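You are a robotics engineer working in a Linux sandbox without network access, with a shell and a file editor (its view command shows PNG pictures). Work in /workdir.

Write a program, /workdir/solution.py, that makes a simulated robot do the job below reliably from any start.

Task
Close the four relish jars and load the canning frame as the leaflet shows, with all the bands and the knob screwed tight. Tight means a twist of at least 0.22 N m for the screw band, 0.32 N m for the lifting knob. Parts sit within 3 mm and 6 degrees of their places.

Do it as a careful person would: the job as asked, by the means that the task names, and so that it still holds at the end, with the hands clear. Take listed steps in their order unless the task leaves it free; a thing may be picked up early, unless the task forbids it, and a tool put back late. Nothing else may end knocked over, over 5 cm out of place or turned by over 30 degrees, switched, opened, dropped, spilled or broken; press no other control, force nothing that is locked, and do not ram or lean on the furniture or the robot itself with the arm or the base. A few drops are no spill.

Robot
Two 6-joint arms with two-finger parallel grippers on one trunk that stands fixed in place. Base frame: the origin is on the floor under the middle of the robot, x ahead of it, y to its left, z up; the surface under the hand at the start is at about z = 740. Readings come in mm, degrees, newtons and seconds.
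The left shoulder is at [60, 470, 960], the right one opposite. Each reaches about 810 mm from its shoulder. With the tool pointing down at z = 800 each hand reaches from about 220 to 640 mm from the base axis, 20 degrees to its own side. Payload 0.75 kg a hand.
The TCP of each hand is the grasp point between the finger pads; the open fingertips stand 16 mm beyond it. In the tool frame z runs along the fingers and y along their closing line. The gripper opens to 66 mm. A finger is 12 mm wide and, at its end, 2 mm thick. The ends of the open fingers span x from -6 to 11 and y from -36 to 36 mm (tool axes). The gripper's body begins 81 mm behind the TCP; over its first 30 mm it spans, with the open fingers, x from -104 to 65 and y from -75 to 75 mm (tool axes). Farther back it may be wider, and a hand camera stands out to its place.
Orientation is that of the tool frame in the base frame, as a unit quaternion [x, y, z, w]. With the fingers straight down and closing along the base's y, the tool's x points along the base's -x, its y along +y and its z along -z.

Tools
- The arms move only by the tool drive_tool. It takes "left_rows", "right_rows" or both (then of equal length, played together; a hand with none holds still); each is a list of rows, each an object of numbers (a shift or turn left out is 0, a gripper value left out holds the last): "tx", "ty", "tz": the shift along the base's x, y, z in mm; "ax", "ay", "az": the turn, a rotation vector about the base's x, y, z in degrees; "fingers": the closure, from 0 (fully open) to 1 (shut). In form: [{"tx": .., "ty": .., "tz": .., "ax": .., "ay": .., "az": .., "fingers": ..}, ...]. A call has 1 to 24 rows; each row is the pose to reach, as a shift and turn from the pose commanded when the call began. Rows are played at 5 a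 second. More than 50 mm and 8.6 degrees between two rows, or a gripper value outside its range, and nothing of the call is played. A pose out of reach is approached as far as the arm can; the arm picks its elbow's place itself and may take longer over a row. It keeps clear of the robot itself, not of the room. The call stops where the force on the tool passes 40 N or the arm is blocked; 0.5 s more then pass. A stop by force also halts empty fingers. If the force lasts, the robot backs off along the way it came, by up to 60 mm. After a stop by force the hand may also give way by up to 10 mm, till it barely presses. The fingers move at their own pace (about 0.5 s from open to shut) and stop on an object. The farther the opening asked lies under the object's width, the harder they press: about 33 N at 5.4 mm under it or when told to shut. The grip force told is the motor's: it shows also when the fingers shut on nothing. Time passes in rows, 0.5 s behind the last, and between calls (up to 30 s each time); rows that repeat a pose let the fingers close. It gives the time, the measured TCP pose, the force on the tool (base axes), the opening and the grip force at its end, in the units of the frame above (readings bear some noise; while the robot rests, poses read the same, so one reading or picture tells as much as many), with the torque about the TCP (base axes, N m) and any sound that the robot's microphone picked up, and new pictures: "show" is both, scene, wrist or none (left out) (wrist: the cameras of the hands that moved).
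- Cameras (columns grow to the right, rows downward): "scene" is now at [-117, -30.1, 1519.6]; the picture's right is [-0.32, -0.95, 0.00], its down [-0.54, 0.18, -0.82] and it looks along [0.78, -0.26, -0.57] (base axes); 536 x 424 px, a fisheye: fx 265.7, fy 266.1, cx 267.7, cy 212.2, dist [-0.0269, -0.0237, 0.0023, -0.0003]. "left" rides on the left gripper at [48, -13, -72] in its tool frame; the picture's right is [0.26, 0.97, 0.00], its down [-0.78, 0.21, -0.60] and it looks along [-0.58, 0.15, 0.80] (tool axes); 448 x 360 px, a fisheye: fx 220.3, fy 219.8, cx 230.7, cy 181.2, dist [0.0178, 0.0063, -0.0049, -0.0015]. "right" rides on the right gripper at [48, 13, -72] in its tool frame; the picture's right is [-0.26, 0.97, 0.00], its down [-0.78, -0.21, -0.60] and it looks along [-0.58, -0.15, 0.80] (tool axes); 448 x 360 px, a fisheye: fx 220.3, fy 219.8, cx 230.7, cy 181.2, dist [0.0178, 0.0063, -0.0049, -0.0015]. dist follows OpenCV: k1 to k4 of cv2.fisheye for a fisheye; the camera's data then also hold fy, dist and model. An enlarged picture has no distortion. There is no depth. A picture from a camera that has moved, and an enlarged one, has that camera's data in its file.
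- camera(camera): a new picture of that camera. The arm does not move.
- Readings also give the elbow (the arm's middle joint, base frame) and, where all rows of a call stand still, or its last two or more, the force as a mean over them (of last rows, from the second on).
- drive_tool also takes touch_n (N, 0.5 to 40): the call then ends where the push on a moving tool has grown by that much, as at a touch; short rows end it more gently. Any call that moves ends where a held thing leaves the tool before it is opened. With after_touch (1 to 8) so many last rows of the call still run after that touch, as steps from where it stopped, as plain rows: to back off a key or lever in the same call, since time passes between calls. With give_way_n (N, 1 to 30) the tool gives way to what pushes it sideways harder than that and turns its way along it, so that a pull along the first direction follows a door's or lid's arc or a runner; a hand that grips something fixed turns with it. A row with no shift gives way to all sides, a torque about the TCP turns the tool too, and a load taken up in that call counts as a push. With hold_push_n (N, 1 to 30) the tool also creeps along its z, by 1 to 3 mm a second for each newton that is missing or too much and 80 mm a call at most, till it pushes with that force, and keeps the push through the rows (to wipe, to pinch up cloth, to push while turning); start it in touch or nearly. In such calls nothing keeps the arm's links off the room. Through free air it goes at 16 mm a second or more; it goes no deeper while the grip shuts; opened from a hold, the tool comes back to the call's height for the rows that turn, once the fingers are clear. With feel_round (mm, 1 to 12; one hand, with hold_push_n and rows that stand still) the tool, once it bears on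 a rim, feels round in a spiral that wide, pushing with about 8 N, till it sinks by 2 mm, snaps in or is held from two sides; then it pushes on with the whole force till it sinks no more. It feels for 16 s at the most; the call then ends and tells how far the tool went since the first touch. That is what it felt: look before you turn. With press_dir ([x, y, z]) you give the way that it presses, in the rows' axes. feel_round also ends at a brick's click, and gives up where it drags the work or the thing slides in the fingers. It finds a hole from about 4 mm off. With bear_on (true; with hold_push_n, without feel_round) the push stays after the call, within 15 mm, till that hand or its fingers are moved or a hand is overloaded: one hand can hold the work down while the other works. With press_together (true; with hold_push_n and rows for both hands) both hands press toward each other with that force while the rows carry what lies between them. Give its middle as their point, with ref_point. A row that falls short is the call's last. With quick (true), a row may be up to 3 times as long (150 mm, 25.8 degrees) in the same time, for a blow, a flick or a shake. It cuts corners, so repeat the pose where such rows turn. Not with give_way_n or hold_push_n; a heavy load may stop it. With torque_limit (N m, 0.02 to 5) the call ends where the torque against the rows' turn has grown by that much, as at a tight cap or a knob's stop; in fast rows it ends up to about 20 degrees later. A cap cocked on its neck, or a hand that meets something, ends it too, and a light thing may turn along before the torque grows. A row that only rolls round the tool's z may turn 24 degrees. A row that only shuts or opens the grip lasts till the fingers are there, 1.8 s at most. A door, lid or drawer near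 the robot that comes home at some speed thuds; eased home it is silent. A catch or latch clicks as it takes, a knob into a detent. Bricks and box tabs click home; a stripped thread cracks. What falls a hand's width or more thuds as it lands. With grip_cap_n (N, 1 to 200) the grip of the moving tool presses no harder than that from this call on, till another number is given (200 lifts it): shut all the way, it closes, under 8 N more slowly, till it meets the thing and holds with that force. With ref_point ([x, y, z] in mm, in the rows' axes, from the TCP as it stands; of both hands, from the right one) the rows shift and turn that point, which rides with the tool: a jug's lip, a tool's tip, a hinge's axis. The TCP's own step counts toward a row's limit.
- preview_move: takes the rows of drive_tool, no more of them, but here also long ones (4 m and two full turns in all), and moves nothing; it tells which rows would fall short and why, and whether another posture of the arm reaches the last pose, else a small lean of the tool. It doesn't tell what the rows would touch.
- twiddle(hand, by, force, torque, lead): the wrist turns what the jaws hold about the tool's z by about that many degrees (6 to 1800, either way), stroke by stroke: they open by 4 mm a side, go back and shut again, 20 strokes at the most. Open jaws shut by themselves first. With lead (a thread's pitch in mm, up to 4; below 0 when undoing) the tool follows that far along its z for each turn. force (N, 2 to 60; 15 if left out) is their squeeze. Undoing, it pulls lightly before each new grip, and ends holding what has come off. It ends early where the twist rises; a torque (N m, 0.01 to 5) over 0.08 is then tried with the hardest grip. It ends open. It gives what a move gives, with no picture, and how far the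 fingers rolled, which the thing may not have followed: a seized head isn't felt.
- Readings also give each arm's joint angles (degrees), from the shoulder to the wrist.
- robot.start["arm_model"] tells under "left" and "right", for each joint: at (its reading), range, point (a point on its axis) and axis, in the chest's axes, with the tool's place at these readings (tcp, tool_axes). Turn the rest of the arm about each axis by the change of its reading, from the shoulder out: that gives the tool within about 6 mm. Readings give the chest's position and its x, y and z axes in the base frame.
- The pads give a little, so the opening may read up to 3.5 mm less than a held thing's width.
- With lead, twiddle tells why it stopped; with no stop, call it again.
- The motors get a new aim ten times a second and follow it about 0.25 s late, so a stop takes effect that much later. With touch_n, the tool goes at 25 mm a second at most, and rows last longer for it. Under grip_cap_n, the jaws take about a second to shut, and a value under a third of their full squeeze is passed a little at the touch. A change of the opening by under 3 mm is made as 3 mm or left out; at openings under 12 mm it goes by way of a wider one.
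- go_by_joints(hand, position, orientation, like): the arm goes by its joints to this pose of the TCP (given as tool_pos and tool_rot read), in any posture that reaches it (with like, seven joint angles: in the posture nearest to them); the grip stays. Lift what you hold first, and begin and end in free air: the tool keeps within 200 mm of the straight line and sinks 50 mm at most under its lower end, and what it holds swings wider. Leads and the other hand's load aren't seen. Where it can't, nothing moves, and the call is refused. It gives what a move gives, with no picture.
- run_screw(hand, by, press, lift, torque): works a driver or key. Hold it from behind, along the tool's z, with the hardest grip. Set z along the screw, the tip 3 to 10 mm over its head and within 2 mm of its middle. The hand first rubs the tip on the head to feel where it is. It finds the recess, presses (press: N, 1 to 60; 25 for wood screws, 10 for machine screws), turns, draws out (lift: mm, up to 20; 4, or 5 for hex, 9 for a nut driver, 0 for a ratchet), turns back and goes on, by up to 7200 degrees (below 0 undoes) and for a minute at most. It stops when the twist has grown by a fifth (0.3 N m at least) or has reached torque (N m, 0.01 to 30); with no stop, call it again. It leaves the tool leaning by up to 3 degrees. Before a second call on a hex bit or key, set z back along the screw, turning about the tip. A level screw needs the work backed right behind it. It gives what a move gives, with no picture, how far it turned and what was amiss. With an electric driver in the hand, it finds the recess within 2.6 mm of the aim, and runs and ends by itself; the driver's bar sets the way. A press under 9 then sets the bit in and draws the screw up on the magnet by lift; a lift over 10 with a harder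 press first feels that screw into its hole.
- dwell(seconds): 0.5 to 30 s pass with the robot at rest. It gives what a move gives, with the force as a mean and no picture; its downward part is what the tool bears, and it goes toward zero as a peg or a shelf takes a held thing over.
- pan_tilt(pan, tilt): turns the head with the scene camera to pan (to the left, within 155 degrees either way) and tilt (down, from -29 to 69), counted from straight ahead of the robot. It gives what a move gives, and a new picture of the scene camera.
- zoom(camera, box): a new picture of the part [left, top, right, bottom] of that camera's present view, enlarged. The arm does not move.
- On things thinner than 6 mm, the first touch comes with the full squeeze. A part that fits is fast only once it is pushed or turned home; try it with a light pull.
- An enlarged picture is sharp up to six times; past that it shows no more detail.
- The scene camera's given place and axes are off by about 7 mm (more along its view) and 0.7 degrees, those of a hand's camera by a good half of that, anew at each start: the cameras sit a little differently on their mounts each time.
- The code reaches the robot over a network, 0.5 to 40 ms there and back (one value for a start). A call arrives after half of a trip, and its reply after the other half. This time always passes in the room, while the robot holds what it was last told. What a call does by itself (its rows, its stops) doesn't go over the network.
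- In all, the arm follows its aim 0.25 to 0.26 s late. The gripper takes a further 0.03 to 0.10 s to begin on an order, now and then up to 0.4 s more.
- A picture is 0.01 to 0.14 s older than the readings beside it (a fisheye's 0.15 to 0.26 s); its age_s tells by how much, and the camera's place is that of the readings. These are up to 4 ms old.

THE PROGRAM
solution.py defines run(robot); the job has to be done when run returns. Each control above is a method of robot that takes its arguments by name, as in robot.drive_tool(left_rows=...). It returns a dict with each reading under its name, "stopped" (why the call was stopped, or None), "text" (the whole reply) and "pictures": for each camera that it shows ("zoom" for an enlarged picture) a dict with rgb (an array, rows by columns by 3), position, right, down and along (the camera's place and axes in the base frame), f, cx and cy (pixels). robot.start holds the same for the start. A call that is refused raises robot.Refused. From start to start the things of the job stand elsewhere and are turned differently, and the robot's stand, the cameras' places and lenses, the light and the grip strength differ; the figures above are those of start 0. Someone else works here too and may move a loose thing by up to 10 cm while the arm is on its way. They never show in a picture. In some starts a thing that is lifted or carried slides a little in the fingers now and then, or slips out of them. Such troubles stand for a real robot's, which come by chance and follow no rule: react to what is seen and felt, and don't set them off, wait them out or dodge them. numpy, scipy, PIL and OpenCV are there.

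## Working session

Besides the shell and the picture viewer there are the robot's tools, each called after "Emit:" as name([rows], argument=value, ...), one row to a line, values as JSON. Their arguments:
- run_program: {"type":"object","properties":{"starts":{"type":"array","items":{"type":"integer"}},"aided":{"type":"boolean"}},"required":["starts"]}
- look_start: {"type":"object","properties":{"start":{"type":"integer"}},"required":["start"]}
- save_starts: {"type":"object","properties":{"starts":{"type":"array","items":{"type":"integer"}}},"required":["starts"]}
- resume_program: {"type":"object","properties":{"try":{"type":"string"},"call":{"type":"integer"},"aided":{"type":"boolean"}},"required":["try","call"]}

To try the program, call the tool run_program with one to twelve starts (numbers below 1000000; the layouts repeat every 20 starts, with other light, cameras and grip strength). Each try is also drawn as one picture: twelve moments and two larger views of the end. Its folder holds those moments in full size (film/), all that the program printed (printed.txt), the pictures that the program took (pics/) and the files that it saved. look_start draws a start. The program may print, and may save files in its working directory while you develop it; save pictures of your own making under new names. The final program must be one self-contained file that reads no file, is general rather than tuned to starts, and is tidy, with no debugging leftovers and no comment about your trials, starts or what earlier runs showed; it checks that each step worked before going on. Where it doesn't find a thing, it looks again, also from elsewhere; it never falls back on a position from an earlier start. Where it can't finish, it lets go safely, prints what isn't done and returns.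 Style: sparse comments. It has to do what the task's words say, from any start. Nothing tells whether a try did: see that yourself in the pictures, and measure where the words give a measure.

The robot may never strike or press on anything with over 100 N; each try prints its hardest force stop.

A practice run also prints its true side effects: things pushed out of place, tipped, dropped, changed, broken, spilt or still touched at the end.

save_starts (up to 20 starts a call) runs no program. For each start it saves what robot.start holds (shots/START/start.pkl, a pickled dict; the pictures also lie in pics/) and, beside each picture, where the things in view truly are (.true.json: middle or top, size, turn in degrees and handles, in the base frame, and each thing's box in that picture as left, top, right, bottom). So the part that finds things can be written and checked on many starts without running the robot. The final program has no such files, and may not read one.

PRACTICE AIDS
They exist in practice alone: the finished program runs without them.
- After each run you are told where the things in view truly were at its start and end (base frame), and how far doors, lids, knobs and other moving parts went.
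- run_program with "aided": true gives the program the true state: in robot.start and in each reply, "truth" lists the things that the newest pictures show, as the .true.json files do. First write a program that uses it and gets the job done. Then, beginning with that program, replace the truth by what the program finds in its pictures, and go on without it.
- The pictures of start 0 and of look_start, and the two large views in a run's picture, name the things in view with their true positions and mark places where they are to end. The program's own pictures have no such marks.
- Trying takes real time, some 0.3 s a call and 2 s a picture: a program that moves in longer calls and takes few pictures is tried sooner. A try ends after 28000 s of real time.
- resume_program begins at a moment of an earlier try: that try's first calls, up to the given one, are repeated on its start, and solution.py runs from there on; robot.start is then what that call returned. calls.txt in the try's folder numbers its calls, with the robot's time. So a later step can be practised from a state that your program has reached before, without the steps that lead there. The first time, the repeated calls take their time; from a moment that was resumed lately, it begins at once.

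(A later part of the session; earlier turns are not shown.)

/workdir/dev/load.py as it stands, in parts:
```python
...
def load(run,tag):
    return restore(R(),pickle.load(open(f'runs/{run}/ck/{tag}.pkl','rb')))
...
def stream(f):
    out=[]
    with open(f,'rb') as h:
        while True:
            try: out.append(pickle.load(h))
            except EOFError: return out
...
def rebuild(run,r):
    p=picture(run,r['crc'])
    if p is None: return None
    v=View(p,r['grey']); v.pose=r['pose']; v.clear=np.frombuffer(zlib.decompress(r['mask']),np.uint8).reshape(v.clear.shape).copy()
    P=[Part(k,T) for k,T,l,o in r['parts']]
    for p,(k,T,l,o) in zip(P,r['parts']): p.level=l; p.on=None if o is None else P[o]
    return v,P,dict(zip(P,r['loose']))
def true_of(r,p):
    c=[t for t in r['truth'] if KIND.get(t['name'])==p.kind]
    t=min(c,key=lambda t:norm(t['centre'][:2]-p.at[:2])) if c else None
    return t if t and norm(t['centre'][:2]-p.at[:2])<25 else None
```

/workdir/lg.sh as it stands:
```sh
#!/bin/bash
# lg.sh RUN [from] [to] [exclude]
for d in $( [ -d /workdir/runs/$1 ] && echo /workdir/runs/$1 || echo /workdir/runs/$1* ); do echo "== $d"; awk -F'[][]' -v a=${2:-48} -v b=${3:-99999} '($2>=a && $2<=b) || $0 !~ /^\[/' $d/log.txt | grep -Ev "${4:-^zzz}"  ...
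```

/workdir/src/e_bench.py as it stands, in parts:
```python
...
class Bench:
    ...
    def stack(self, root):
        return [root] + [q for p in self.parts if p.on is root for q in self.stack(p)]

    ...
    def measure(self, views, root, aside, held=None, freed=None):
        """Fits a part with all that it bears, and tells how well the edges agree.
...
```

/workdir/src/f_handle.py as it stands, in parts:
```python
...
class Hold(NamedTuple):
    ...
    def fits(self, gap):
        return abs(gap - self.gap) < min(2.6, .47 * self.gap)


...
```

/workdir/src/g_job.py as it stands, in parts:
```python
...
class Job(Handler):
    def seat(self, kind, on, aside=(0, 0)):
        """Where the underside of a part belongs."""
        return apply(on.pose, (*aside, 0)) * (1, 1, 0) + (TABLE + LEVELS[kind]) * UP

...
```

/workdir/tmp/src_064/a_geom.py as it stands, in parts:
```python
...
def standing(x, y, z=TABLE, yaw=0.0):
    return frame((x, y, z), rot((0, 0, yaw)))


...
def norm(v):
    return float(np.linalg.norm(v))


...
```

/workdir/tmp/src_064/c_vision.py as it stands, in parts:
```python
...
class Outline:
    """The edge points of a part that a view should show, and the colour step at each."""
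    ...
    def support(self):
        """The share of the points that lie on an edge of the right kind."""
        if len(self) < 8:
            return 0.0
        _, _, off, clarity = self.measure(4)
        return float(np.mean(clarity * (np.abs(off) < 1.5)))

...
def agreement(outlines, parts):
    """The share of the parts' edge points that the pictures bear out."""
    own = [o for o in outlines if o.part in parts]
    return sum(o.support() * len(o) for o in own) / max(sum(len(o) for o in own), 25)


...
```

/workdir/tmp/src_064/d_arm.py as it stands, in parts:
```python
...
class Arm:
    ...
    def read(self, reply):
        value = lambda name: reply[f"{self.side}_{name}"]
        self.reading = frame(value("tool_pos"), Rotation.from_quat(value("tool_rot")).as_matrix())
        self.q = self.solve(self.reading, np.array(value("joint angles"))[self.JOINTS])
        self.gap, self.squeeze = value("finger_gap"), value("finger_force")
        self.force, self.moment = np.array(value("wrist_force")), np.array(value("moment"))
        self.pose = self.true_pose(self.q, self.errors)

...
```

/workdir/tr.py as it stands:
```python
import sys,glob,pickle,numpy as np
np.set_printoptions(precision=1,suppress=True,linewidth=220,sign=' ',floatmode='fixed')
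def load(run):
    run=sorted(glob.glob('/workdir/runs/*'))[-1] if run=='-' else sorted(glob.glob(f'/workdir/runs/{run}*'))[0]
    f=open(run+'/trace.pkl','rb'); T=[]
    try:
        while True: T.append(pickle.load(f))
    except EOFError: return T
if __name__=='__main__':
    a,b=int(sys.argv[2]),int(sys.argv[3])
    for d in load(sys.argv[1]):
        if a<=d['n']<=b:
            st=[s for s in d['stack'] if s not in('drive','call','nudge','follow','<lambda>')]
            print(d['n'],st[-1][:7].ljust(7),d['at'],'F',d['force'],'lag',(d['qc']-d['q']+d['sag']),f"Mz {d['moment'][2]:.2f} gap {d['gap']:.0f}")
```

```bash
cd /workdir && cat dbg.py pic.py dev/load.py; ls runs/068_start27/dbg | grep lid | tr '\n' ' '; python - <<'E'
import cv2,glob,numpy as np
fs=[glob.glob(f'runs/068_start{s}/dbg/{n:04d}_measure_lid.jpg')[0] for s,n in ((27,673),(27,705),(28,693),(28,794),(39,810),(39,829))]
ims=[cv2.resize(cv2.imread(f),(480,480)) for f in fs]
cv2.imwrite('tmp/a.png',np.vstack([np.hstack(ims[:3]),np.hstack(ims[3:])]))
E
```

```text
import sys,glob,cv2,numpy as np
run=sys.argv[1] if sys.argv[1]!='-' else sorted(glob.glob('/workdir/runs/*'))[-1]
if not run.startswith('/'): run=sorted(glob.glob(f'/workdir/runs/{run}*'))[0]
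fs=sorted(glob.glob(run+'/dbg/*.jpg')); sel=sys.argv[2] if len(sys.argv)>2 else 'True'
fs=[f for f in fs if eval(sel,dict(n=int(f.split('/')[-1][:4]),t=f.split('/')[-1][5:-4]))]
c=int(sys.argv[3]) if len(sys.argv)>3 else 4; S=int(sys.argv[4]) if len(sys.argv)>4 else 400
fs=fs[:24]; M=np.zeros((S*((len(fs)+c-1)//c),S*min(c,len(fs)),3),np.uint8)
for k,f in enumerate(fs):
    i=cv2.imread(f); s=S/max(i.shape[:2]); i=cv2.resize(i,None,fx=s,fy=s,interpolation=cv2.INTER_AREA if s<1 else cv2.INTER_CUBIC)[:S,:S]
    M[k//c*S:k//c*S+i.shape[0],k%c*S:k%c*S+i.shape[1]]=i
cv2.imwrite('/workdir/tmp/a.png',M)
"""pic.py cols size RUN:call ... -> tmp/a.png"""
import sys,cv2,glob,numpy as np
cols,size=int(sys.argv[1]),int(sys.argv[2]); ims=[]
for a in sys.argv[3:]:
    run,n=a.split(':'); n=int(n)
    C=[int(l.split()[0]) for l in open(f'runs/{run}/calls.txt') if l.split()[-1] in('zoom','camera','pan_tilt')]
    F=sorted((f for f in glob.glob(f'runs/{run}/pics/*.png') if '/000_' not in f),key=lambda f:int(f.split('/')[-1].split('_')[0]))
    C=C[len(C)-len(F):]; k=min(range(len(C)),key=lambda k:abs(C[k]-n)); im=cv2.imread(F[k]); s=size/max(im.shape[:2]); im=cv2.resize(im,None,fx=s,fy=s,interpolation=cv2.INTER_AREA)
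    o=np.zeros((size,size,3),np.uint8); o[:im.shape[0],:im.shape[1]]=im[:size,:size]; cv2.putText(o,f'{run[4:]}:{C[k]}',(4,14),0,.5,(0,255,255),1); ims.append(o)
ims+=[ims[0]*0]*(-len(ims)%cols); cv2.imwrite('tmp/a.png',np.vstack([np.hstack(ims[i:i+cols]) for i in range(0,len(ims),cols)]))
import os,glob,json,pickle,sys,time,traceback
for f in sorted(glob.glob('src/[a-g]_*.py')): exec(open(f).read())
exec(open('dev/devlib.py').read().split('_call=Arm.call')[0])
def note(*a): pass
class R: pass
def load(run,tag):
    return restore(R(),pickle.load(open(f'runs/{run}/ck/{tag}.pkl','rb')))
import zlib
from PIL import Image
def stream(f):
    out=[]
    with open(f,'rb') as h:
        while True:
            try: out.append(pickle.load(h))
            except EOFError: return out
_idx={}
def picture(run,crc):
    if run not in _idx:
        c=f'tmp/crc_{run}.pkl'
        if not os.path.exists(c): pickle.dump({zlib.crc32(np.ascontiguousarray(np.array(Image.open(f).convert('RGB'))).tobytes()):f for f in glob.glob(f'runs/{run}/pics/*.png')},open(c,'wb'))
        _idx[run]=pickle.load(open(c,'rb'))
    f=_idx[run].get(crc)
    if not f: return None
    d=json.load(open(f[:-4]+'.json')); d['rgb']=np.array(Image.open(f).convert('RGB')); return d
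def rebuild(run,r):
    p=picture(run,r['crc'])
    if p is None: return None
    v=View(p,r['grey']); v.pose=r['pose']; v.clear=np.frombuffer(zlib.decompress(r['mask']),np.uint8).reshape(v.clear.shape).copy()
    P=[Part(k,T) for k,T,l,o in r['parts']]
    for p,(k,T,l,o) in zip(P,r['parts']): p.level=l; p.on=None if o is None else P[o]
    return v,P,dict(zip(P,r['loose']))
def true_of(r,p):
    c=[t for t in r['truth'] if KIND.get(t['name'])==p.kind]
    t=min(c,key=lambda t:norm(t['centre'][:2]-p.at[:2])) if c else None
    return t if t and norm(t['centre'][:2]-p.at[:2])<25 else None
0523_measure_lid.jpg 0525_measure_lid.jpg 0535_grip_lid.jpg 0538_grip_lid.jpg 0552_measure_lid.jpg 0567_measure_lid.jpg 0582_measure_lid.jpg 0599_measure_lid.jpg 0613_measure_lid.jpg 0615_measure_lid.jpg 0624_grip_lid.jpg 0638_measure_lid.jpg 0640_measure_lid.jpg 0648_grip_lid.jpg 0650_grip_lid.jpg 0673_measure_lid.jpg 0692_measure_lid.jpg 0705_measure_lid.jpg 0715_measure_lid.jpg 0717_measure_lid.jpg 0726_grip_lid.jpg 0728_grip_lid.jpg 0746_measure_lid.jpg 0766_measure_lid.jpg 0768_measure_lid.jpg 0775_grip_lid.jpg 0788_measure_lid.jpg 0790_measure_lid.jpg 0798_grip_lid.jpg 0801_grip_lid.jpg 0836_measure_lid.jpg 0838_measure_lid.jpg 0846_grip_lid.jpg 0848_grip_lid.jpg 0867_measure_lid.jpg 0882_measure_lid.jpg 0884_measure_lid.jpg 0893_grip_lid.jpg 0906_measure_lid.jpg 0908_measure_lid.jpg 0915_grip_lid.jpg 0918_grip_lid.jpg 0944_measure_lid.jpg 
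```

View /workdir/tmp/a.png

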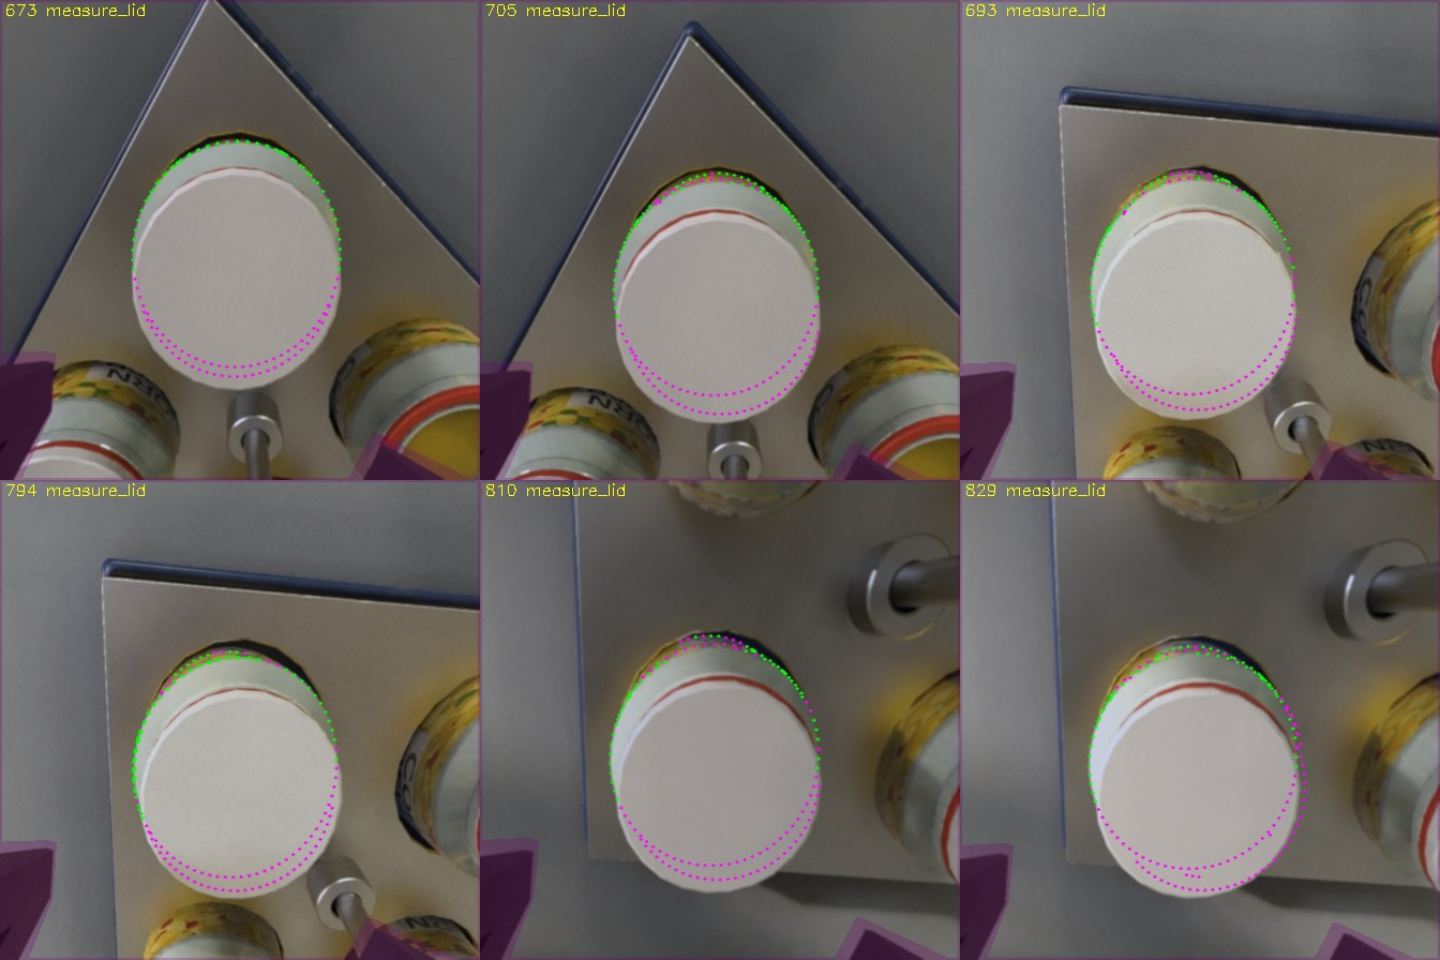

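```bash
cd /workdir && cat > tmp/t1.py <<'E'
exec(open('dev/load.py').read())
import itertools
def clone(r,run):
    x=rebuild(run,r)
    if x is None: return None
    v,P,loose=x
    b=Job.__new__(Job); b.parts=P; b.head=None; v.owner=1
    return b,v,P,loose
rows=[]
for run in sorted(glob.glob('runs/068_*')):
    run=run[5:]
    for r in stream(f'runs/{run}/fits.pkl'):
        if 'compare' in r['stack'] and 'check_lid' in r['stack']:
            x=clone(r,run)
            if not x: continue
            b,v,P,loose=x
            lid=next(p for p in loose if p.kind=='lid'); jar=lid.on
            tl,tj=true_of(r,lid),true_of(r,jar)
            if not tl or not tj: continue
            true=np.array(tl['centre'],float)-tj['centre']
            before=[p.pose for p in P]; out=[]
            for mode in (0,1):
                for p,T in zip(P,before): p.pose=T
                if mode==0: lid.pose=standing(*b.seat('lid',jar))
                s=b.measure([v],jar,2.5,freed=(lid,(3,3,3,7,7,5)))
                O=[Outline(v,p,P) for p in b.stack(jar)]
                off=lid.at-b.seat('lid',jar)
                out.append((s,agreement(O,b.stack(jar)),np.mean([o.support() for o in O if len(o)>8]),norm(off[:2]-true[:2]),off[2]))
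            rows.append(out)
            if max(o[3] for o in out)>1.8 or norm(true[:2])>1.5: print(run[4:],r['n'],true,' | '.join(' '.join(f'{x:.2f}' for x in o) for o in out))
rows=np.array(rows); print(len(rows)); print(np.percentile(rows,[5,50,95],axis=0).round(2).tolist())
E
time python tmp/t1.py
```

```text
start27 552 [-1.  0. 38.] 0.97 0.90 0.92 0.55 0.88 | 0.63 0.48 0.32 4.49 -2.45
start27 567 [ 1.  0. 38.] 0.99 0.51 0.37 0.88 0.16 | 0.47 0.39 0.42 7.13 -3.20
start27 582 [ 0.  0. 38.] 0.97 0.55 0.37 0.47 0.45 | 0.51 0.45 0.41 5.51 -1.39
start27 673 [ 0. -1. 38.] 0.99 0.94 0.94 0.54 0.93 | 0.64 0.32 0.22 4.02 -2.29
start27 692 [ 0. -1. 38.] 0.97 0.72 0.72 0.82 0.64 | 0.52 0.35 0.30 5.87 -2.94
start27 705 [ 0.  0. 38.] 0.97 0.67 0.65 0.82 0.72 | 0.52 0.34 0.32 7.23 -3.04
start28 659 [ 1.  0. 38.] 0.90 0.68 0.67 0.91 0.57 | 0.57 0.35 0.22 4.57 -1.50
start28 675 [ 0. -1. 38.] 0.93 0.57 0.57 0.43 0.94 | 0.51 0.43 0.39 5.71 -1.53
start28 693 [ 0. -1. 38.] 0.94 0.58 0.49 0.51 0.60 | 0.54 0.36 0.28 6.82 -1.04
start28 710 [ 0. -1. 38.] 0.96 0.63 0.58 0.36 0.58 | 0.57 0.38 0.27 5.70 -0.30
start28 767 [ 1.  0. 38.] 0.95 0.72 0.72 1.30 0.22 | 0.59 0.50 0.54 5.92 -1.39
start28 781 [ 0. -1. 38.] 0.96 0.61 0.59 0.48 0.24 | 0.59 0.45 0.40 5.91 -0.53
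start28 794 [ 0.  0. 38.] 0.98 0.56 0.57 0.55 1.05 | 0.63 0.48 0.40 6.37 -0.14
start28 813 [ 0.  0. 38.] 0.96 0.51 0.35 0.45 0.65 | 0.65 0.50 0.49 6.06 0.50
start31 775 [-1.  0. 38.] 0.96 0.92 0.93 0.48 0.85 | 0.64 0.39 0.24 2.90 -0.50
start35 630 [-1.  0. 38.] 0.95 0.58 0.48 2.82 2.04 | 0.95 0.59 0.48 3.02 1.82
start39 790 [-1.  0. 38.] 0.79 0.53 0.52 0.30 0.60 | 0.55 0.43 0.29 4.35 -0.01
start39 810 [ 0.  0. 38.] 0.86 0.69 0.75 0.70 0.49 | 0.50 0.36 0.25 6.54 -0.30
start39 829 [ 0.  0. 38.] 0.82 0.59 0.63 0.64 0.86 | 0.51 0.34 0.31 9.21 -0.39
61
[[[0.85, 0.53, 0.41, 0.18, 0.22], [0.51, 0.35, 0.25, 0.21, -2.45]], [[0.97, 0.8, 0.81, 0.55, 0.82], [0.96, 0.76, 0.76, 0.74, 0.72]], [[0.99, 0.98, 0.97, 1.18, 1.73], [1.0, 0.98, 0.98, 6.82, 1.75]]]
real	0m50.841s
user	0m46.538s
sys	0m2.814s
```

```bash
cd /workdir && ./lg.sh 068_start31 436 480 'JUDGE|CHECK|STOP|TEXT'; ./lg.sh 068_start34 470 515 'JUDGE|CHECK|STOP|TEXT'; ./lg.sh 068_start35 440 480 'JUDGE|CHECK|STOP|TEXT';  ./lg.sh 068_start20 465 496 'JUDGE|CHECK|STOP|TEXT'
```

```text
== /workdir/runs/068_start31
[439] m ring 0.94 [0. 0.2 0.8 0. ] err [0.8 5. 0.8] tilt 1/0
[439] sits ring [-0.1 0.5 -0.1] [0.8 0.3]
[439] fetch ring [302.4 -79.2 745. ] left True G(30,0,0,-1)
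[441] m ring 1.00 [0.2 -0.3 -2.3 -0. ] err [2.4 6. -2.4] tilt 13/14
[443] m ring 0.99 [0.6 -0. 0.4 -0. ] err [3. 5.9 -2. ] tilt 12/14
[448] at grasp ring G(30,0,0,-1) [-0.8 1.1 -0.5] [-3.6 7.5 0.5]
[451] grip ring 1.00 [1.5 1. -0.7 -0. ] err [2.9 5.6 -1.9] tilt 15/15 [0.7 -21.7 14.8]
[451] grip ring 1.00 [1.6 1. -1. -0. ] err [3. 5.6 -2.2] tilt 15/15 [0.6 -21.7 15.1]
[458] TROUBLE stopped in row 1 (left hand): the held thing left the tool; the commanded pose is now the md one ['place_ring', 'fetch', 'set_down', 'lower', 'nudge', 'drive', 'drive']
[466] stock [1, 4, 4, 1, 4, 1, 4, 1]
[466] fetch ring [388.2 30.8 741.5] left True G(-60,0,0,1)
[469] m ring 0.99 [0.5 -0.4 -3.3 -0. ] err [3.1 5.8 -1.8] tilt 1/0
[471] m ring 0.98 [0.3 0.3 0.7 0. ] err [3.3 6.1 -1.1] tilt 1/0
[477] at grasp ring G(-60,0,0,1) [-0.4 0.1 0.2] [-2.7 4. 1. ]
[480] grip ring 1.00 [0.9 0.2 -1.1 0. ] err [3.8 5.6 -2.5] tilt 2/0 [2.3 22.6 17.6]
[480] grip ring 1.00 [0.6 0.2 -0.4 0. ] err [3.5 5.6 -1.8] tilt 2/0 [2.4 22.3 16.8]
== /workdir/runs/068_start34
[474] m ring 0.96 [0.2 -0.8 1.2 -0. ] err [2.5 -5.9 -0.9] tilt 12/11
[476] m ring 0.99 [0.2 -0.3 0.8 0. ] err [2.7 -6.2 -0.1] tilt 12/11
[482] at grasp ring G(90,10,0,-1) [1.2 1.1 0.4] [0.4 -0.4 1.2]
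[485] grip ring 0.97 [-0.4 3.4 0.1 0. ] err [3. -5. -0.3] tilt 11/10 [3.4 -21.5 14.4]
[485] grip ring 0.99 [0.1 3.7 -1.2 -0. ] err [3.4 -4.6 -1.6] tilt 11/10 [3.3 -22. 15.7]
[491] TROUBLE stopped in row 1 (right hand): the held thing left the tool; the commanded pose is now the md one ['place_ring', 'fetch', 'set_down', 'lower', 'nudge', 'drive', 'drive']
[499] stock [1, 4, 4, 1, 4, 1, 4, 1]
[499] fetch ring [388.7 37.9 741.4] left True G(-60,0,0,1)
[502] m ring 0.99 [0.9 0.3 -2. 0. ] err [2.9 -0.6 -0.6] tilt 1/0
[504] m ring 1.00 [0.2 -0.4 0.6 -0. ] err [3.1 -1. -0. ] tilt 1/0
[513] at grasp ring G(-60,0,0,1) [0.2 -0.2 0.5] [-1.7 3.2 6.8]
== /workdir/runs/068_start35
[441] ring down [-0.1 0.1 -0.2] [-0.6 0. 2.9]
[446] m ring 0.75 [-0.4 -0.1 1.6 -0.8] err [1.5 5.7 1.6] tilt 2/0
[446] sits ring [-0.3 -0.4 0.2] [1.2 0.4]
[446] fetch ring [424.7 -6.5 747. ] left False G(0,10,0,-1)
[448] m ring 0.98 [0.1 -0.3 0.6 -0. ] err [3.7 6.6 -0.3] tilt 1/0
[450] m ring 1.00 [-0. -0. 0.6 -0. ] err [3.7 6.6 0.2] tilt 1/0
[454] at grasp ring G(0,10,0,-1) [0.5 -0. 0.3] [0.5 -0.5 0.9]
[456] TROUBLE stopped in row 3 (left hand): the held thing left the tool; the commanded pose is now the md one ['place_ring', 'fetch', 'take', 'move', 'follow', 'drive', 'drive']
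[464] stock [1, 4, 4, 1, 4, 1, 4, 1]
[464] fetch ring [421.7 -6.9 747.5] left False G(0,20,180,1)
[468] m ring 0.96 [-0.1 -0.2 0.7 -0. ] err [3.7 5.2 0.3] tilt 1/0
[470] m ring 0.99 [-0.1 0.6 0.3 -0. ] err [3.5 5.8 0.6] tilt 1/0
[475] at grasp ring G(0,20,180,1) [-1.3 0.9 -0.1] [-2.7 4.4 1.3]
[478] grip ring 1.00 [-1. -1. -0.6 0. ] err [3.3 5.5 -0.4] tilt 1/1 [-2.6 22.6 16.7]
[478] grip ring 1.00 [-1. -0.9 -0.4 0. ] err [3.3 5.5 -0.2] tilt 1/1 [-2.5 22.5 16.5]
== /workdir/runs/068_start20
[466] m ring 0.82 [0.4 0.1 0.9 3.9] err [5.7 3.3 0.9] tilt 1/0
[466] sits ring [0.2 0.4 0.1] [0.4 -0.1]
[466] fetch ring [436.2 -2.3 746. ] left False G(-60,15,0,1)
[468] m ring 1.00 [-0.6 0.6 1.9 -0. ] err [6.5 3.5 -0.2] tilt 1/0
[470] m ring 1.00 [0.3 -0.4 1.1 -0. ] err [6.9 3.1 0.9] tilt 1/0
[475] at grasp ring G(-60,15,0,1) [-0.4 0.5 -1.8] [-1.1 2.6 1.3]
[477] TROUBLE the fingers missed the ring ['place_ring', 'fetch', 'take', 'close_on']
[484] stock [1, 4, 4, 1, 4, 1, 4, 1]
[484] fetch ring [441.1 -1.8 748. ] left False G(-75,15,0,-1)
[487] m ring 0.98 [-0.4 0.2 0.4 -0. ] err [6.8 2.5 0.4] tilt 1/0
[489] m ring 0.99 [-0.1 0.1 -0.2 0. ] err [6.7 2.6 0.3] tilt 1/0
[495] at grasp ring G(-75,15,0,-1) [-0.2 0.1 0.1] [-1.9 2.2 1.3]
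```

```bash
cd /workdir && ./lg.sh 068_start27 795 850 'JUDGE|CHECK|STOP|TEXT' | cut -c1-220; python tr.py 068_start27 800 820 | cut -c1-200; ./lg.sh 068_start38 62 90 'JUDGE|CHECK|STOP' | cut -c1-250; grep -h TEXT runs/068_start38/log.txt | head -3
```

```text
== /workdir/runs/068_start27
[795] at grasp lid G(-60,15,0,0) [-0.9 0.8 -0.3] [-2. 4.2 1.1]
[798] grip lid 0.95 [0.5 0.6 2.5 -0. ] err [-0.4 -2.5 1.9] tilt 1/1 [4. 0.7 20.2]
[798] grip lid 0.95 [0.5 0.7 2.6 -0. ] err [-0.4 -2.4 2. ] tilt 1/1 [4.1 0.7 20.1]
[801] grip lid 0.98 [0.4 0.5 0.2 -0. ] err [4.6 -1. 1. ] [3.6 1.2 20.1]
[801] grip lid 0.98 [0.4 0.5 0.2 -0. ] err [4.6 -1. 1. ] [3.6 1.2 20.1]
[802] m jar 0.81 [-0.2 -0.1 0.1 -1.3] err [5.3 0.1 -0.4] | held 1.00 [0.1 0. 0.1] err [4.7 -1. 1. ]
[804] m jar 0.84 [0.5 -0.4 0.4 0.1] err [5.8 -0.3 -0.1] | held 1.00 [0. -0.5 -0.3] err [5.1 -0.6 1.4]
[817] lid down [0.9 -0.9 2.5] [-0.1 -0.4 6.3]
[818] TROUBLE stopped in row 1 (left hand): the force on the tool passed its limit at 40 N (the readings are from after the stop); the commanded pose is now the md one ['place_lid', 'bear', 
[824] set down lid [2.7 -0.4 1.3] [-3.4 1.6 8.2]
[833] stock [1, 4, 4, 1, 4, 1, 4, 1]
[833] fetch lid [493.2 322.9 740. ] left True G(-15,0,0,0)
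[836] m lid 0.92 [0.3 -0.2 0.1 -0.1] err [3.6 -1.3 0.1]
[838] m lid 0.95 [-0. -0.2 0.2 -0.1] err [3.6 -1.4 0.2]
[843] at grasp lid G(-15,0,0,0) [0.5 0.2 0.2] [-2. 0.1 1.7]
[846] grip lid 0.98 [-0. 1. 1.1 0. ] err [4. -1.2 1.3] [3.7 1. 22.1]
[846] grip lid 0.98 [-0.1 1. 1.2 0. ] err [4. -1.2 1.4] [3.7 1. 22.1]
[848] grip lid 0.99 [0. -0.1 -0.3 0. ] err [4.5 -1.2 1.8] [3.7 0.9 22.4]
[848] grip lid 0.99 [0.1 -0.1 -0.4 -0. ] err [4.5 -1.2 1.7] [3.6 0.9 22.5]
[849] m jar 0.82 [-0.4 0.5 0.3 -1.5] err [4.9 0. -0.2] | held 0.97 [0. 0. 0.2] err [4.5 -1.2 2. ]
800 travel  [ 535.2  509.5  874.8] F [-2.9  0.1  0.3] lag [ 0.2  1.5 -0.5 -0.1 -0.3  0.6] Mz -0.01 gap 45
803 bring   [ 511.1  506.9  836.7] F [ 1.3  0.1  1.3] lag [ 0.2  1.4  0.3 -0.0 -0.4  0.2] Mz -0.02 gap 45
805 move    [ 511.3  506.4  831.3] F [-3.8 -0.2  1.1] lag [ 0.1  1.2 -0.3 -0.2 -0.5  0.6] Mz -0.01 gap 45
806 settle  [ 513.6  507.2  827.2] F [-0.7 -0.3  0.7] lag [-0.1  1.0  0.4 -0.2 -0.1  0.4] Mz 0.01 gap 45
807 settle  [ 510.8  507.4  826.3] F [-0.5 -1.1 -0.3] lag [ 0.2  0.0  0.2 -0.2 -0.1  0.4] Mz -0.03 gap 45
808 settle  [ 511.0  507.2  826.4] F [-0.6 -0.5  0.9] lag [ 0.4 -0.0  0.2 -0.4 -0.7  0.5] Mz 0.00 gap 45
809 settle  [ 511.2  507.2  826.5] F [-0.1 -0.9 -0.7] lag [ 0.4  0.0  0.2 -0.4 -0.8  0.5] Mz -0.01 gap 45
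810 settle  [ 513.7  507.1  827.2] F [ 3.0  0.1 -0.4] lag [ 0.3  0.1  0.1  0.0 -0.2  0.1] Mz -0.01 gap 45
811 settle  [ 512.6  506.9  826.9] F [ 1.2  0.1 -0.5] lag [ 0.1  0.0  0.2  0.1  0.2  0.0] Mz -0.03 gap 45
812 settle  [ 510.8  506.3  826.5] F [ 0.1  0.4 -1.2] lag [ 0.1  0.1  0.0  0.0  0.1 -0.1] Mz -0.02 gap 45
813 settle  [ 510.8  506.7  826.6] F [-0.3 -0.2 -1.1] lag [ 0.1  0.1  0.1 -0.2 -0.5  0.3] Mz 0.03 gap 45
814 lower   [ 513.5  507.4  824.8] F [ 1.0 -0.1  1.5] lag [ 0.2  1.2  0.6 -0.1 -0.5  0.3] Mz -0.03 gap 45
815 lower   [ 512.2  505.9  820.3] F [-0.6  0.7  2.9] lag [ 0.2  1.2  0.3 -0.0  0.0 -0.1] Mz 0.02 gap 45
816 lower   [ 512.1  505.9  818.4] F [ 0.3  0.2  3.2] lag [-0.1  1.2  0.4 -0.1 -0.2  0.2] Mz -0.01 gap 45
817 lower   [ 512.7  505.9  818.5] F [-0.1 -0.4  6.3] lag [-0.2  1.5  0.4 -0.1 -0.2  0.2] Mz -0.03 gap 45
818 load    [ 514.4  506.0  820.7] F [-0.2 -1.5  4.2] lag [ 0.0  1.3  0.4  0.0  0.0  0.0] Mz 0.00 gap 45
820 travel  [ 493.4  322.6  770.7] F [ 1.5 -0.1  1.6] lag [ 0.1  1.4  0.1  0.0  0.1  0.0] Mz 0.03 gap 45
== /workdir/runs/068_start38
[66] m plate 0.96 [-0.2 0.8 2. -0.2] err [-9.3 7.2 2. ] yaw 0.4
[68] m plate 0.85 [-0. 0.3 1.7 0.1] err [-9.3 7.4 1.7] yaw 0.4
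[73] at grasp plate G(-105,40,180,0) [0.5 -0.1 -1. ] [-5.3 1.3 1.2]
[76] grip plate 0.75 [0.4 0.6 1.1 2. ] err [-9.2 7.4 3.6] tilt 1/1 yaw 0.1 [-21.2 -0. 38.9]
[76] grip plate 0.76 [0.4 0.7 1.2 2. ] err [-9.2 7.5 3.7] tilt 1/1 yaw 0.1 [-21.2 -0. 38.8]
[77] TEXT 0.0, 1265.1] left joints allow a turn about the tool's z of: [350.0, 0.0] chest position: [0.1, 0.0, 960.0] chest axes: [[1.0, 0.0, 0.0], [0.0, 1.0, 0.0], [0.0, 0.0, 1.0]] head pan
[77] TROUBLE a pose is out of reach ['place_plate', 'bring', 'sight_from', 'travel', 'follow', 'drive', 'drive']
[85] set down plate [0.9 -1. 2.1] [-6.3 2. 7.5]
[77] TEXT 0.0, 1265.1] left joints allow a turn about the tool's z of: [350.0, 0.0] chest position: [0.1, 0.0, 960.0] chest axes: [[1.0, 0.0, 0.0], [0.0, 1.0, 0.0], [0.0, 0.0, 1.0]] head pan, tilt: [-0.1, 50.0]
[206] TEXT stopped in row 4 (left hand): the held thing left the tool; the commanded pose is now the measured one
```

```bash
cd /workdir && cat > tmp/t2.py <<'E'
exec(open('dev/load.py').read())
import collections
D=collections.defaultdict(list); E=collections.defaultdict(list); F=collections.defaultdict(list)
for run in sorted(glob.glob('runs/068_*')):
    T=stream(f'{run}/trace.pkl')
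    for a,b,c in zip(T,T[1:],T[2:]):
        if b['stack'][-4:-2]==['move','follow'] or 'move' in b['stack']:
            if 'take' in b['stack'] and 'close_on' not in b['stack'] and c['held']:
                D[c['held']].append(b['pose'][2,3]-a['pose'][2,3]); F[c['held']].append(b['force'][2])
        if 'travel' in b['stack'] and 'set_down' in b['stack'] and b['held']:
            E[b['held']].append(b['at'][2]-740-29*(b['held']=='plate'))
for k in D: print(k,len(D[k]),'rise',np.percentile(D[k],[0,10,50,90,100]),'Fz',np.median(F[k]),'| at set_down',np.percentile(E[k],[0,10,50,90,100]) if E[k] else '')
E
python tmp/t2.py; grep -h "^\[[0-9]*\] grip" runs/06[48]_*/log.txt | python -c "
import sys,re,numpy as np
for l in sys.stdin:
    m=re.match(r'\[(\d+)\] grip (\w+) ([\d.]+) \[([^\]]*)\]',l); v=np.array(m.group(4).split(),float)
    if np.linalg.norm(v[:3])>7 and float(m.group(3))>.6: print(l.strip()[:150])
" | head -40
```

```text
plate 14 rise [16.5 18.7 21.5 25.1 25.3] Fz -4.6 | at set_down [23.9 23.9 23.9 23.9 23.9]
jar 64 rise [17.2 19.9 22.9 26.8 28.6] Fz -4.7 | at set_down [24.8 26.6 27.6 29.1 30. ]
ring 84 rise [24.2 25.1 26.6 28.4 31.6] Fz -2.5 | at set_down [28.5 30.5 32.9 35.  37.2]
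lid 80 rise [23.8 24.9 27.4 29.2 31. ] Fz -2.6 | at set_down [23.5 26.1 28.  31.5 33. ]
band 79 rise [23.2 25.  27.2 29.5 31.5] Fz -2.4 | at set_down [24.8 26.4 29.2 32.7 33.5]
cross 26 rise [20.4 20.8 22.3 24.6 25.7] Fz -3.9 | at set_down [24.9 25.4 28.9 31.4 31.9]
knob 27 rise [23.5 24.7 26.8 28.2 28.7] Fz -2.5 | at set_down [24.9 27.9 30.  32.2 33.5]
[420] grip jar 0.68 [ 0.4  0.4  7.6 -0. ] err [-1.5  8.1  1.6] tilt 1/1 [-11.4   0.6  50. ]
[237] grip jar 0.84 [ -1.7   0.5 -18.3  -0. ] err [5.6 4.9 1.5] tilt 1/1 [15.5  0.3 77.1]
[381] grip ring 0.98 [ 0.2  0.8  7.1 -0.1] err [ 2.5  4.5 -0.8] tilt 4/3 [  2.8 -20.8  14.3]
[491] grip jar 0.69 [0.3 0.5 7.6 0. ] err [-11.3   7.    2.2] tilt 1/0 [-10.6   0.5  49.8]
[491] grip jar 0.69 [0.3 0.5 7.6 0. ] err [-11.3   7.    2.2] tilt 1/0 [-10.5   0.5  49.8]
[202] grip jar 0.80 [ -1.7   1.3 -18.5  -0. ] err [2.8 8.  1.7] tilt 1/0 [ 3.5  0.8 77.4]
```

```bash
cd /workdir && cp -r src tmp/src_068 && cat ed.py && cat dev/mock.py && cat allmock.sh
```

```text
import glob
def sub(f,a,b,n=1):
    f=glob.glob(f'/workdir/src/{f}_*.py')[0] if len(f)==1 else f
    s=open(f).read(); assert a in s,(f,a); open(f,'w').write(s.replace(a,b,n))
def between(f,a,b,new):
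    f=glob.glob(f'/workdir/src/{f}_*.py')[0] if len(f)==1 else f
    s=open(f).read(); i=s.index(a); j=s.index(b,i+1) if b else len(s); open(f,'w').write(s[:i]+new+s[j:])
import os,glob,json,pickle,sys,time,traceback
for f in sorted(glob.glob('src/[a-g]_*.py')): exec(open(f).read())
exec(open('dev/util.py').read())
V=len(sys.argv)==2
L=[]
judge=lambda:0
def note(tag,*a):
    if V and tag in('fetch','drag','trouble'): print(tag,*a)
    if tag=='fetch': L.append(f"{a[0][0]}{'' if a[3] else a[2][0].upper()}{a[4].lean:.0f}")
    if tag=='drag': L.append(f"DRAG{a[2][0]}{a[3].lean:.0f}>{norm((a[0]+a[1])[:2]-(60,470)):.0f}")
    if tag=='trouble' and 'no way' in str(a[0]):
        tb=a[0].__traceback__
        while tb.tb_next: tb=tb.tb_next
        v=tb.tb_frame.f_locals; arm=v['arm']
        L.append(str([(k,X[:3,3].round(),arm.angles(X)[0][3:].round(),round(arm.angles(X)[1]),round(clearance(apply(X,v['points']),v['self'].of('rails'),9))) for k,X in(('from',arm.pose),('start',v['start']),('end',v['end']),('T',v['T']))]).replace('array','')+str([f.name for f in traceback.extract_tb(a[0].__traceback__)][2:]))
    if tag=='trouble': L.append(f'!!{a[0]}'); raise SystemError
class MArm(Arm):
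    def follow(s,path,rest=1,fingers=None):
        if fingers is not None: s.gap=66*(1-fingers)
        for T in path:
            if s.strain(T,1)==np.inf: L.append(f'?reach{s.angles(T)[0][3:].round()},{s.angles(T)[1]:.0f}'); break
        for T in path[:-3]:
            if s.job.dragging or traceback.extract_stack()[-3].name=='take': break
            O=[p for p in s.job.parts if p is not s.held and not(s.held and s.held.kind in('plate','cross','knob') and p.kind=='base') and not (s.held and s.held.kind=='jar' and p.kind in('plate',))]
            c=[(clearance(apply(T,s.points()),[p],5),p.kind) for p in O]
            if min(c)[0]<-.5: L.append(f'?hit:{min(c)[1]}{min(c)[0]:.0f}:{traceback.extract_stack()[-2].name}/{traceback.extract_stack()[-3].name}'); break
        s.pose=path[-1]
    def jump(s,T): s.pose=T
    def settle(s,p,*a): s.pose=frame(p-s.at)@s.pose
    def lower(s,p,*a):
        p=p.copy(); n=traceback.extract_stack()[-2].name; p[2]+={'set_down':7,'push_home':5,'touch':5}.get(n,0); s.settle(p); return True
    def bear(s,*a): pass
    wiggle=relax=nudge=load=bear
    def steps_for(s,*a): return 0
    twist=.5
    def held_down(s): return True
    def set_fingers(s,o,*a):
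        s.gap=o or HOLDS[s.job.kind].gap; s.job.dragging=(o==0 and s.job.kind=='base')
class MJob(Job):
    dragging=False
    def look(s,*a,**k): pass
    def check_grip(s,arm): arm.held.pose=arm.pose@arm.grip; return 0
    def close_on(s,arm,part,*a): s.kind=part.kind; return super().close_on(arm,part,*a)
    def grip_to_turn(s,part): s.kind=part.kind; super().grip_to_turn(part)
    tries=0
    def misfit(s,part,*a,**k):
        return np.zeros(3),UP
    def compare(s,*a,**k): return 1
    def survey(s): 
        for a in s.arms: s.park(a)
    def turn(s,part,*a):
        s.left.pose=s.left.pose@frame(R=rot((0,0,2*STROKE)))
        for t in range(0,360,30):
            c=clearance(apply(s.left.pose@frame(R=rot((0,0,t))),hand_points(53)),s.of('rails'),5)
            if c<4: L.append(f'?sweep{c:.0f}'); break
        part.level=TABLE+LEVELS[part.kind]
    def let_go(s,part): s.left.gap=HOLDS[part.kind].opening-3; s.left.pose=up(s.left.pose,24); part.pose=upright(part.pose,part.level)
    def twist_band(s,band,side): s.left.pose=up(s.left.pose,20); return .4
class R: pass
for n in map(int,sys.argv[1:]):
    r=R(); r.start=pickle.load(open(f'shots/{n}/start.pkl','rb'))
    T=[]
    for f in glob.glob(f'shots/{n}/pics/*.true.json'):
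        d=json.load(open(f)); d=d if isinstance(d,list) else d.get('things',d)
        for p in truth_parts([t for t in d if t['name'] in KIND]):
            if all(norm(p.at-q.at)>2 for q in T): T.append(p)
    j=MJob(r); j.left,j.right=j.arms=tuple(MArm(r,s) for s in('left','right'))
    for a in j.arms: a.job=j; a.parked=True
    m=np.mean([p.at for p in T if p.kind=='ring'],0); c=[p.at for p in T if p.kind=='cross'][0]
    rails=Part('rails',standing(round((m[0]-425)/50)*50+425,m[1]-8)); j.parts=[rails]+T
    LEAF={18:-65,19:-76,3:-95,5:-79,7:-94,8:-57,0:-81,1:-114,10:-65,11:-126,14:-76,15:-96}; mid=LEAF.get(n,-90)
    for f in sorted(glob.glob('runs/*/ck/begun.pkl')):
        if f>'runs/064' and int(f.split('start')[1].split('/')[0])%20==n:
            d=pickle.load(open(f,'rb')); e=np.mean([p['pose'][:3,3] for p in d['parts'] if p['kind']=='ring'],0)-m
            rails.pose=standing(*([p['pose'][:3,3] for p in d['parts'] if p['kind']=='rails'][0]-e)[:2])
            if d.get('leaflet'): mid=np.mean(d['leaflet'][0])
    if n==3: rails.pose=standing(425,100)
    rails.bulk=furniture(mid-219,mid+219)
    rng=np.random.default_rng(n)
    for p in T:
        if p.kind=='ring' and p.tilt>3: p.pose=nudged(up(p.pose,5),np.r_[0,0,0,0,p.tilt*np.sign(p.at[0]-rails.at[0]),0])
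    for f in sorted(glob.glob('runs/*/ck/begun.pkl')):
        if f>'runs/064' and int(f.split('start')[1].split('/')[0])%20==n:
            d=pickle.load(open(f,'rb'))
            if len(d['parts'])==21:
                j.parts=[Part(p['kind'],p['pose']) for p in d['parts']]; j.one('rails').bulk=rails.bulk
    for k,cnt in j.COUNTS.items():
        while len(j.of(k))<cnt:
            p=Part(k,standing(*(rails.at[:2]+rng.uniform((-25,-560),(300,-200)))))
            if clearance(apply(p.pose,BULKS[k].points),j.parts)>22 and norm(p.at[:2]-(60,-470))<705: j.parts.append(p)
    L.clear(); t=time.time()
    a=topview(j,str(n))
    try:
        for a_ in j.arms[::-1]:
            a_.picture=lambda: a_.pose
            L.append('sw'+','.join(f"{norm((X[:3,3]-a_.shoulder)[:2]):.0f}" for X in list(j.sweep(a_))))
        if not os.environ.get('DRY'): j.work()
    except SystemError: pass
    print(n,rails.at[:2].round(),f'{time.time()-t:.0f}s',' '.join(L),j.one('base').at[:2].round(),flush=True)
    cv2.imwrite(f'tmp/lay{n}a.png',a); cv2.imwrite(f'tmp/lay{n}b.png',topview(j,str(n)))
#!/bin/bash
cd /workdir; export OMP_NUM_THREADS=1 OPENBLAS_NUM_THREADS=1
(timeout 1100 python dev/mock.py 0 1 2 3 4 5 6 7 8 9 > tmp/m1.txt 2>&1 &  timeout 1100 python dev/mock.py 10 11 12 13 14 15 16 17 18 19 > tmp/m2.txt 2>&1; wait); cat tmp/m1.txt tmp/m2.txt | cut -c1-${1:-700}
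```

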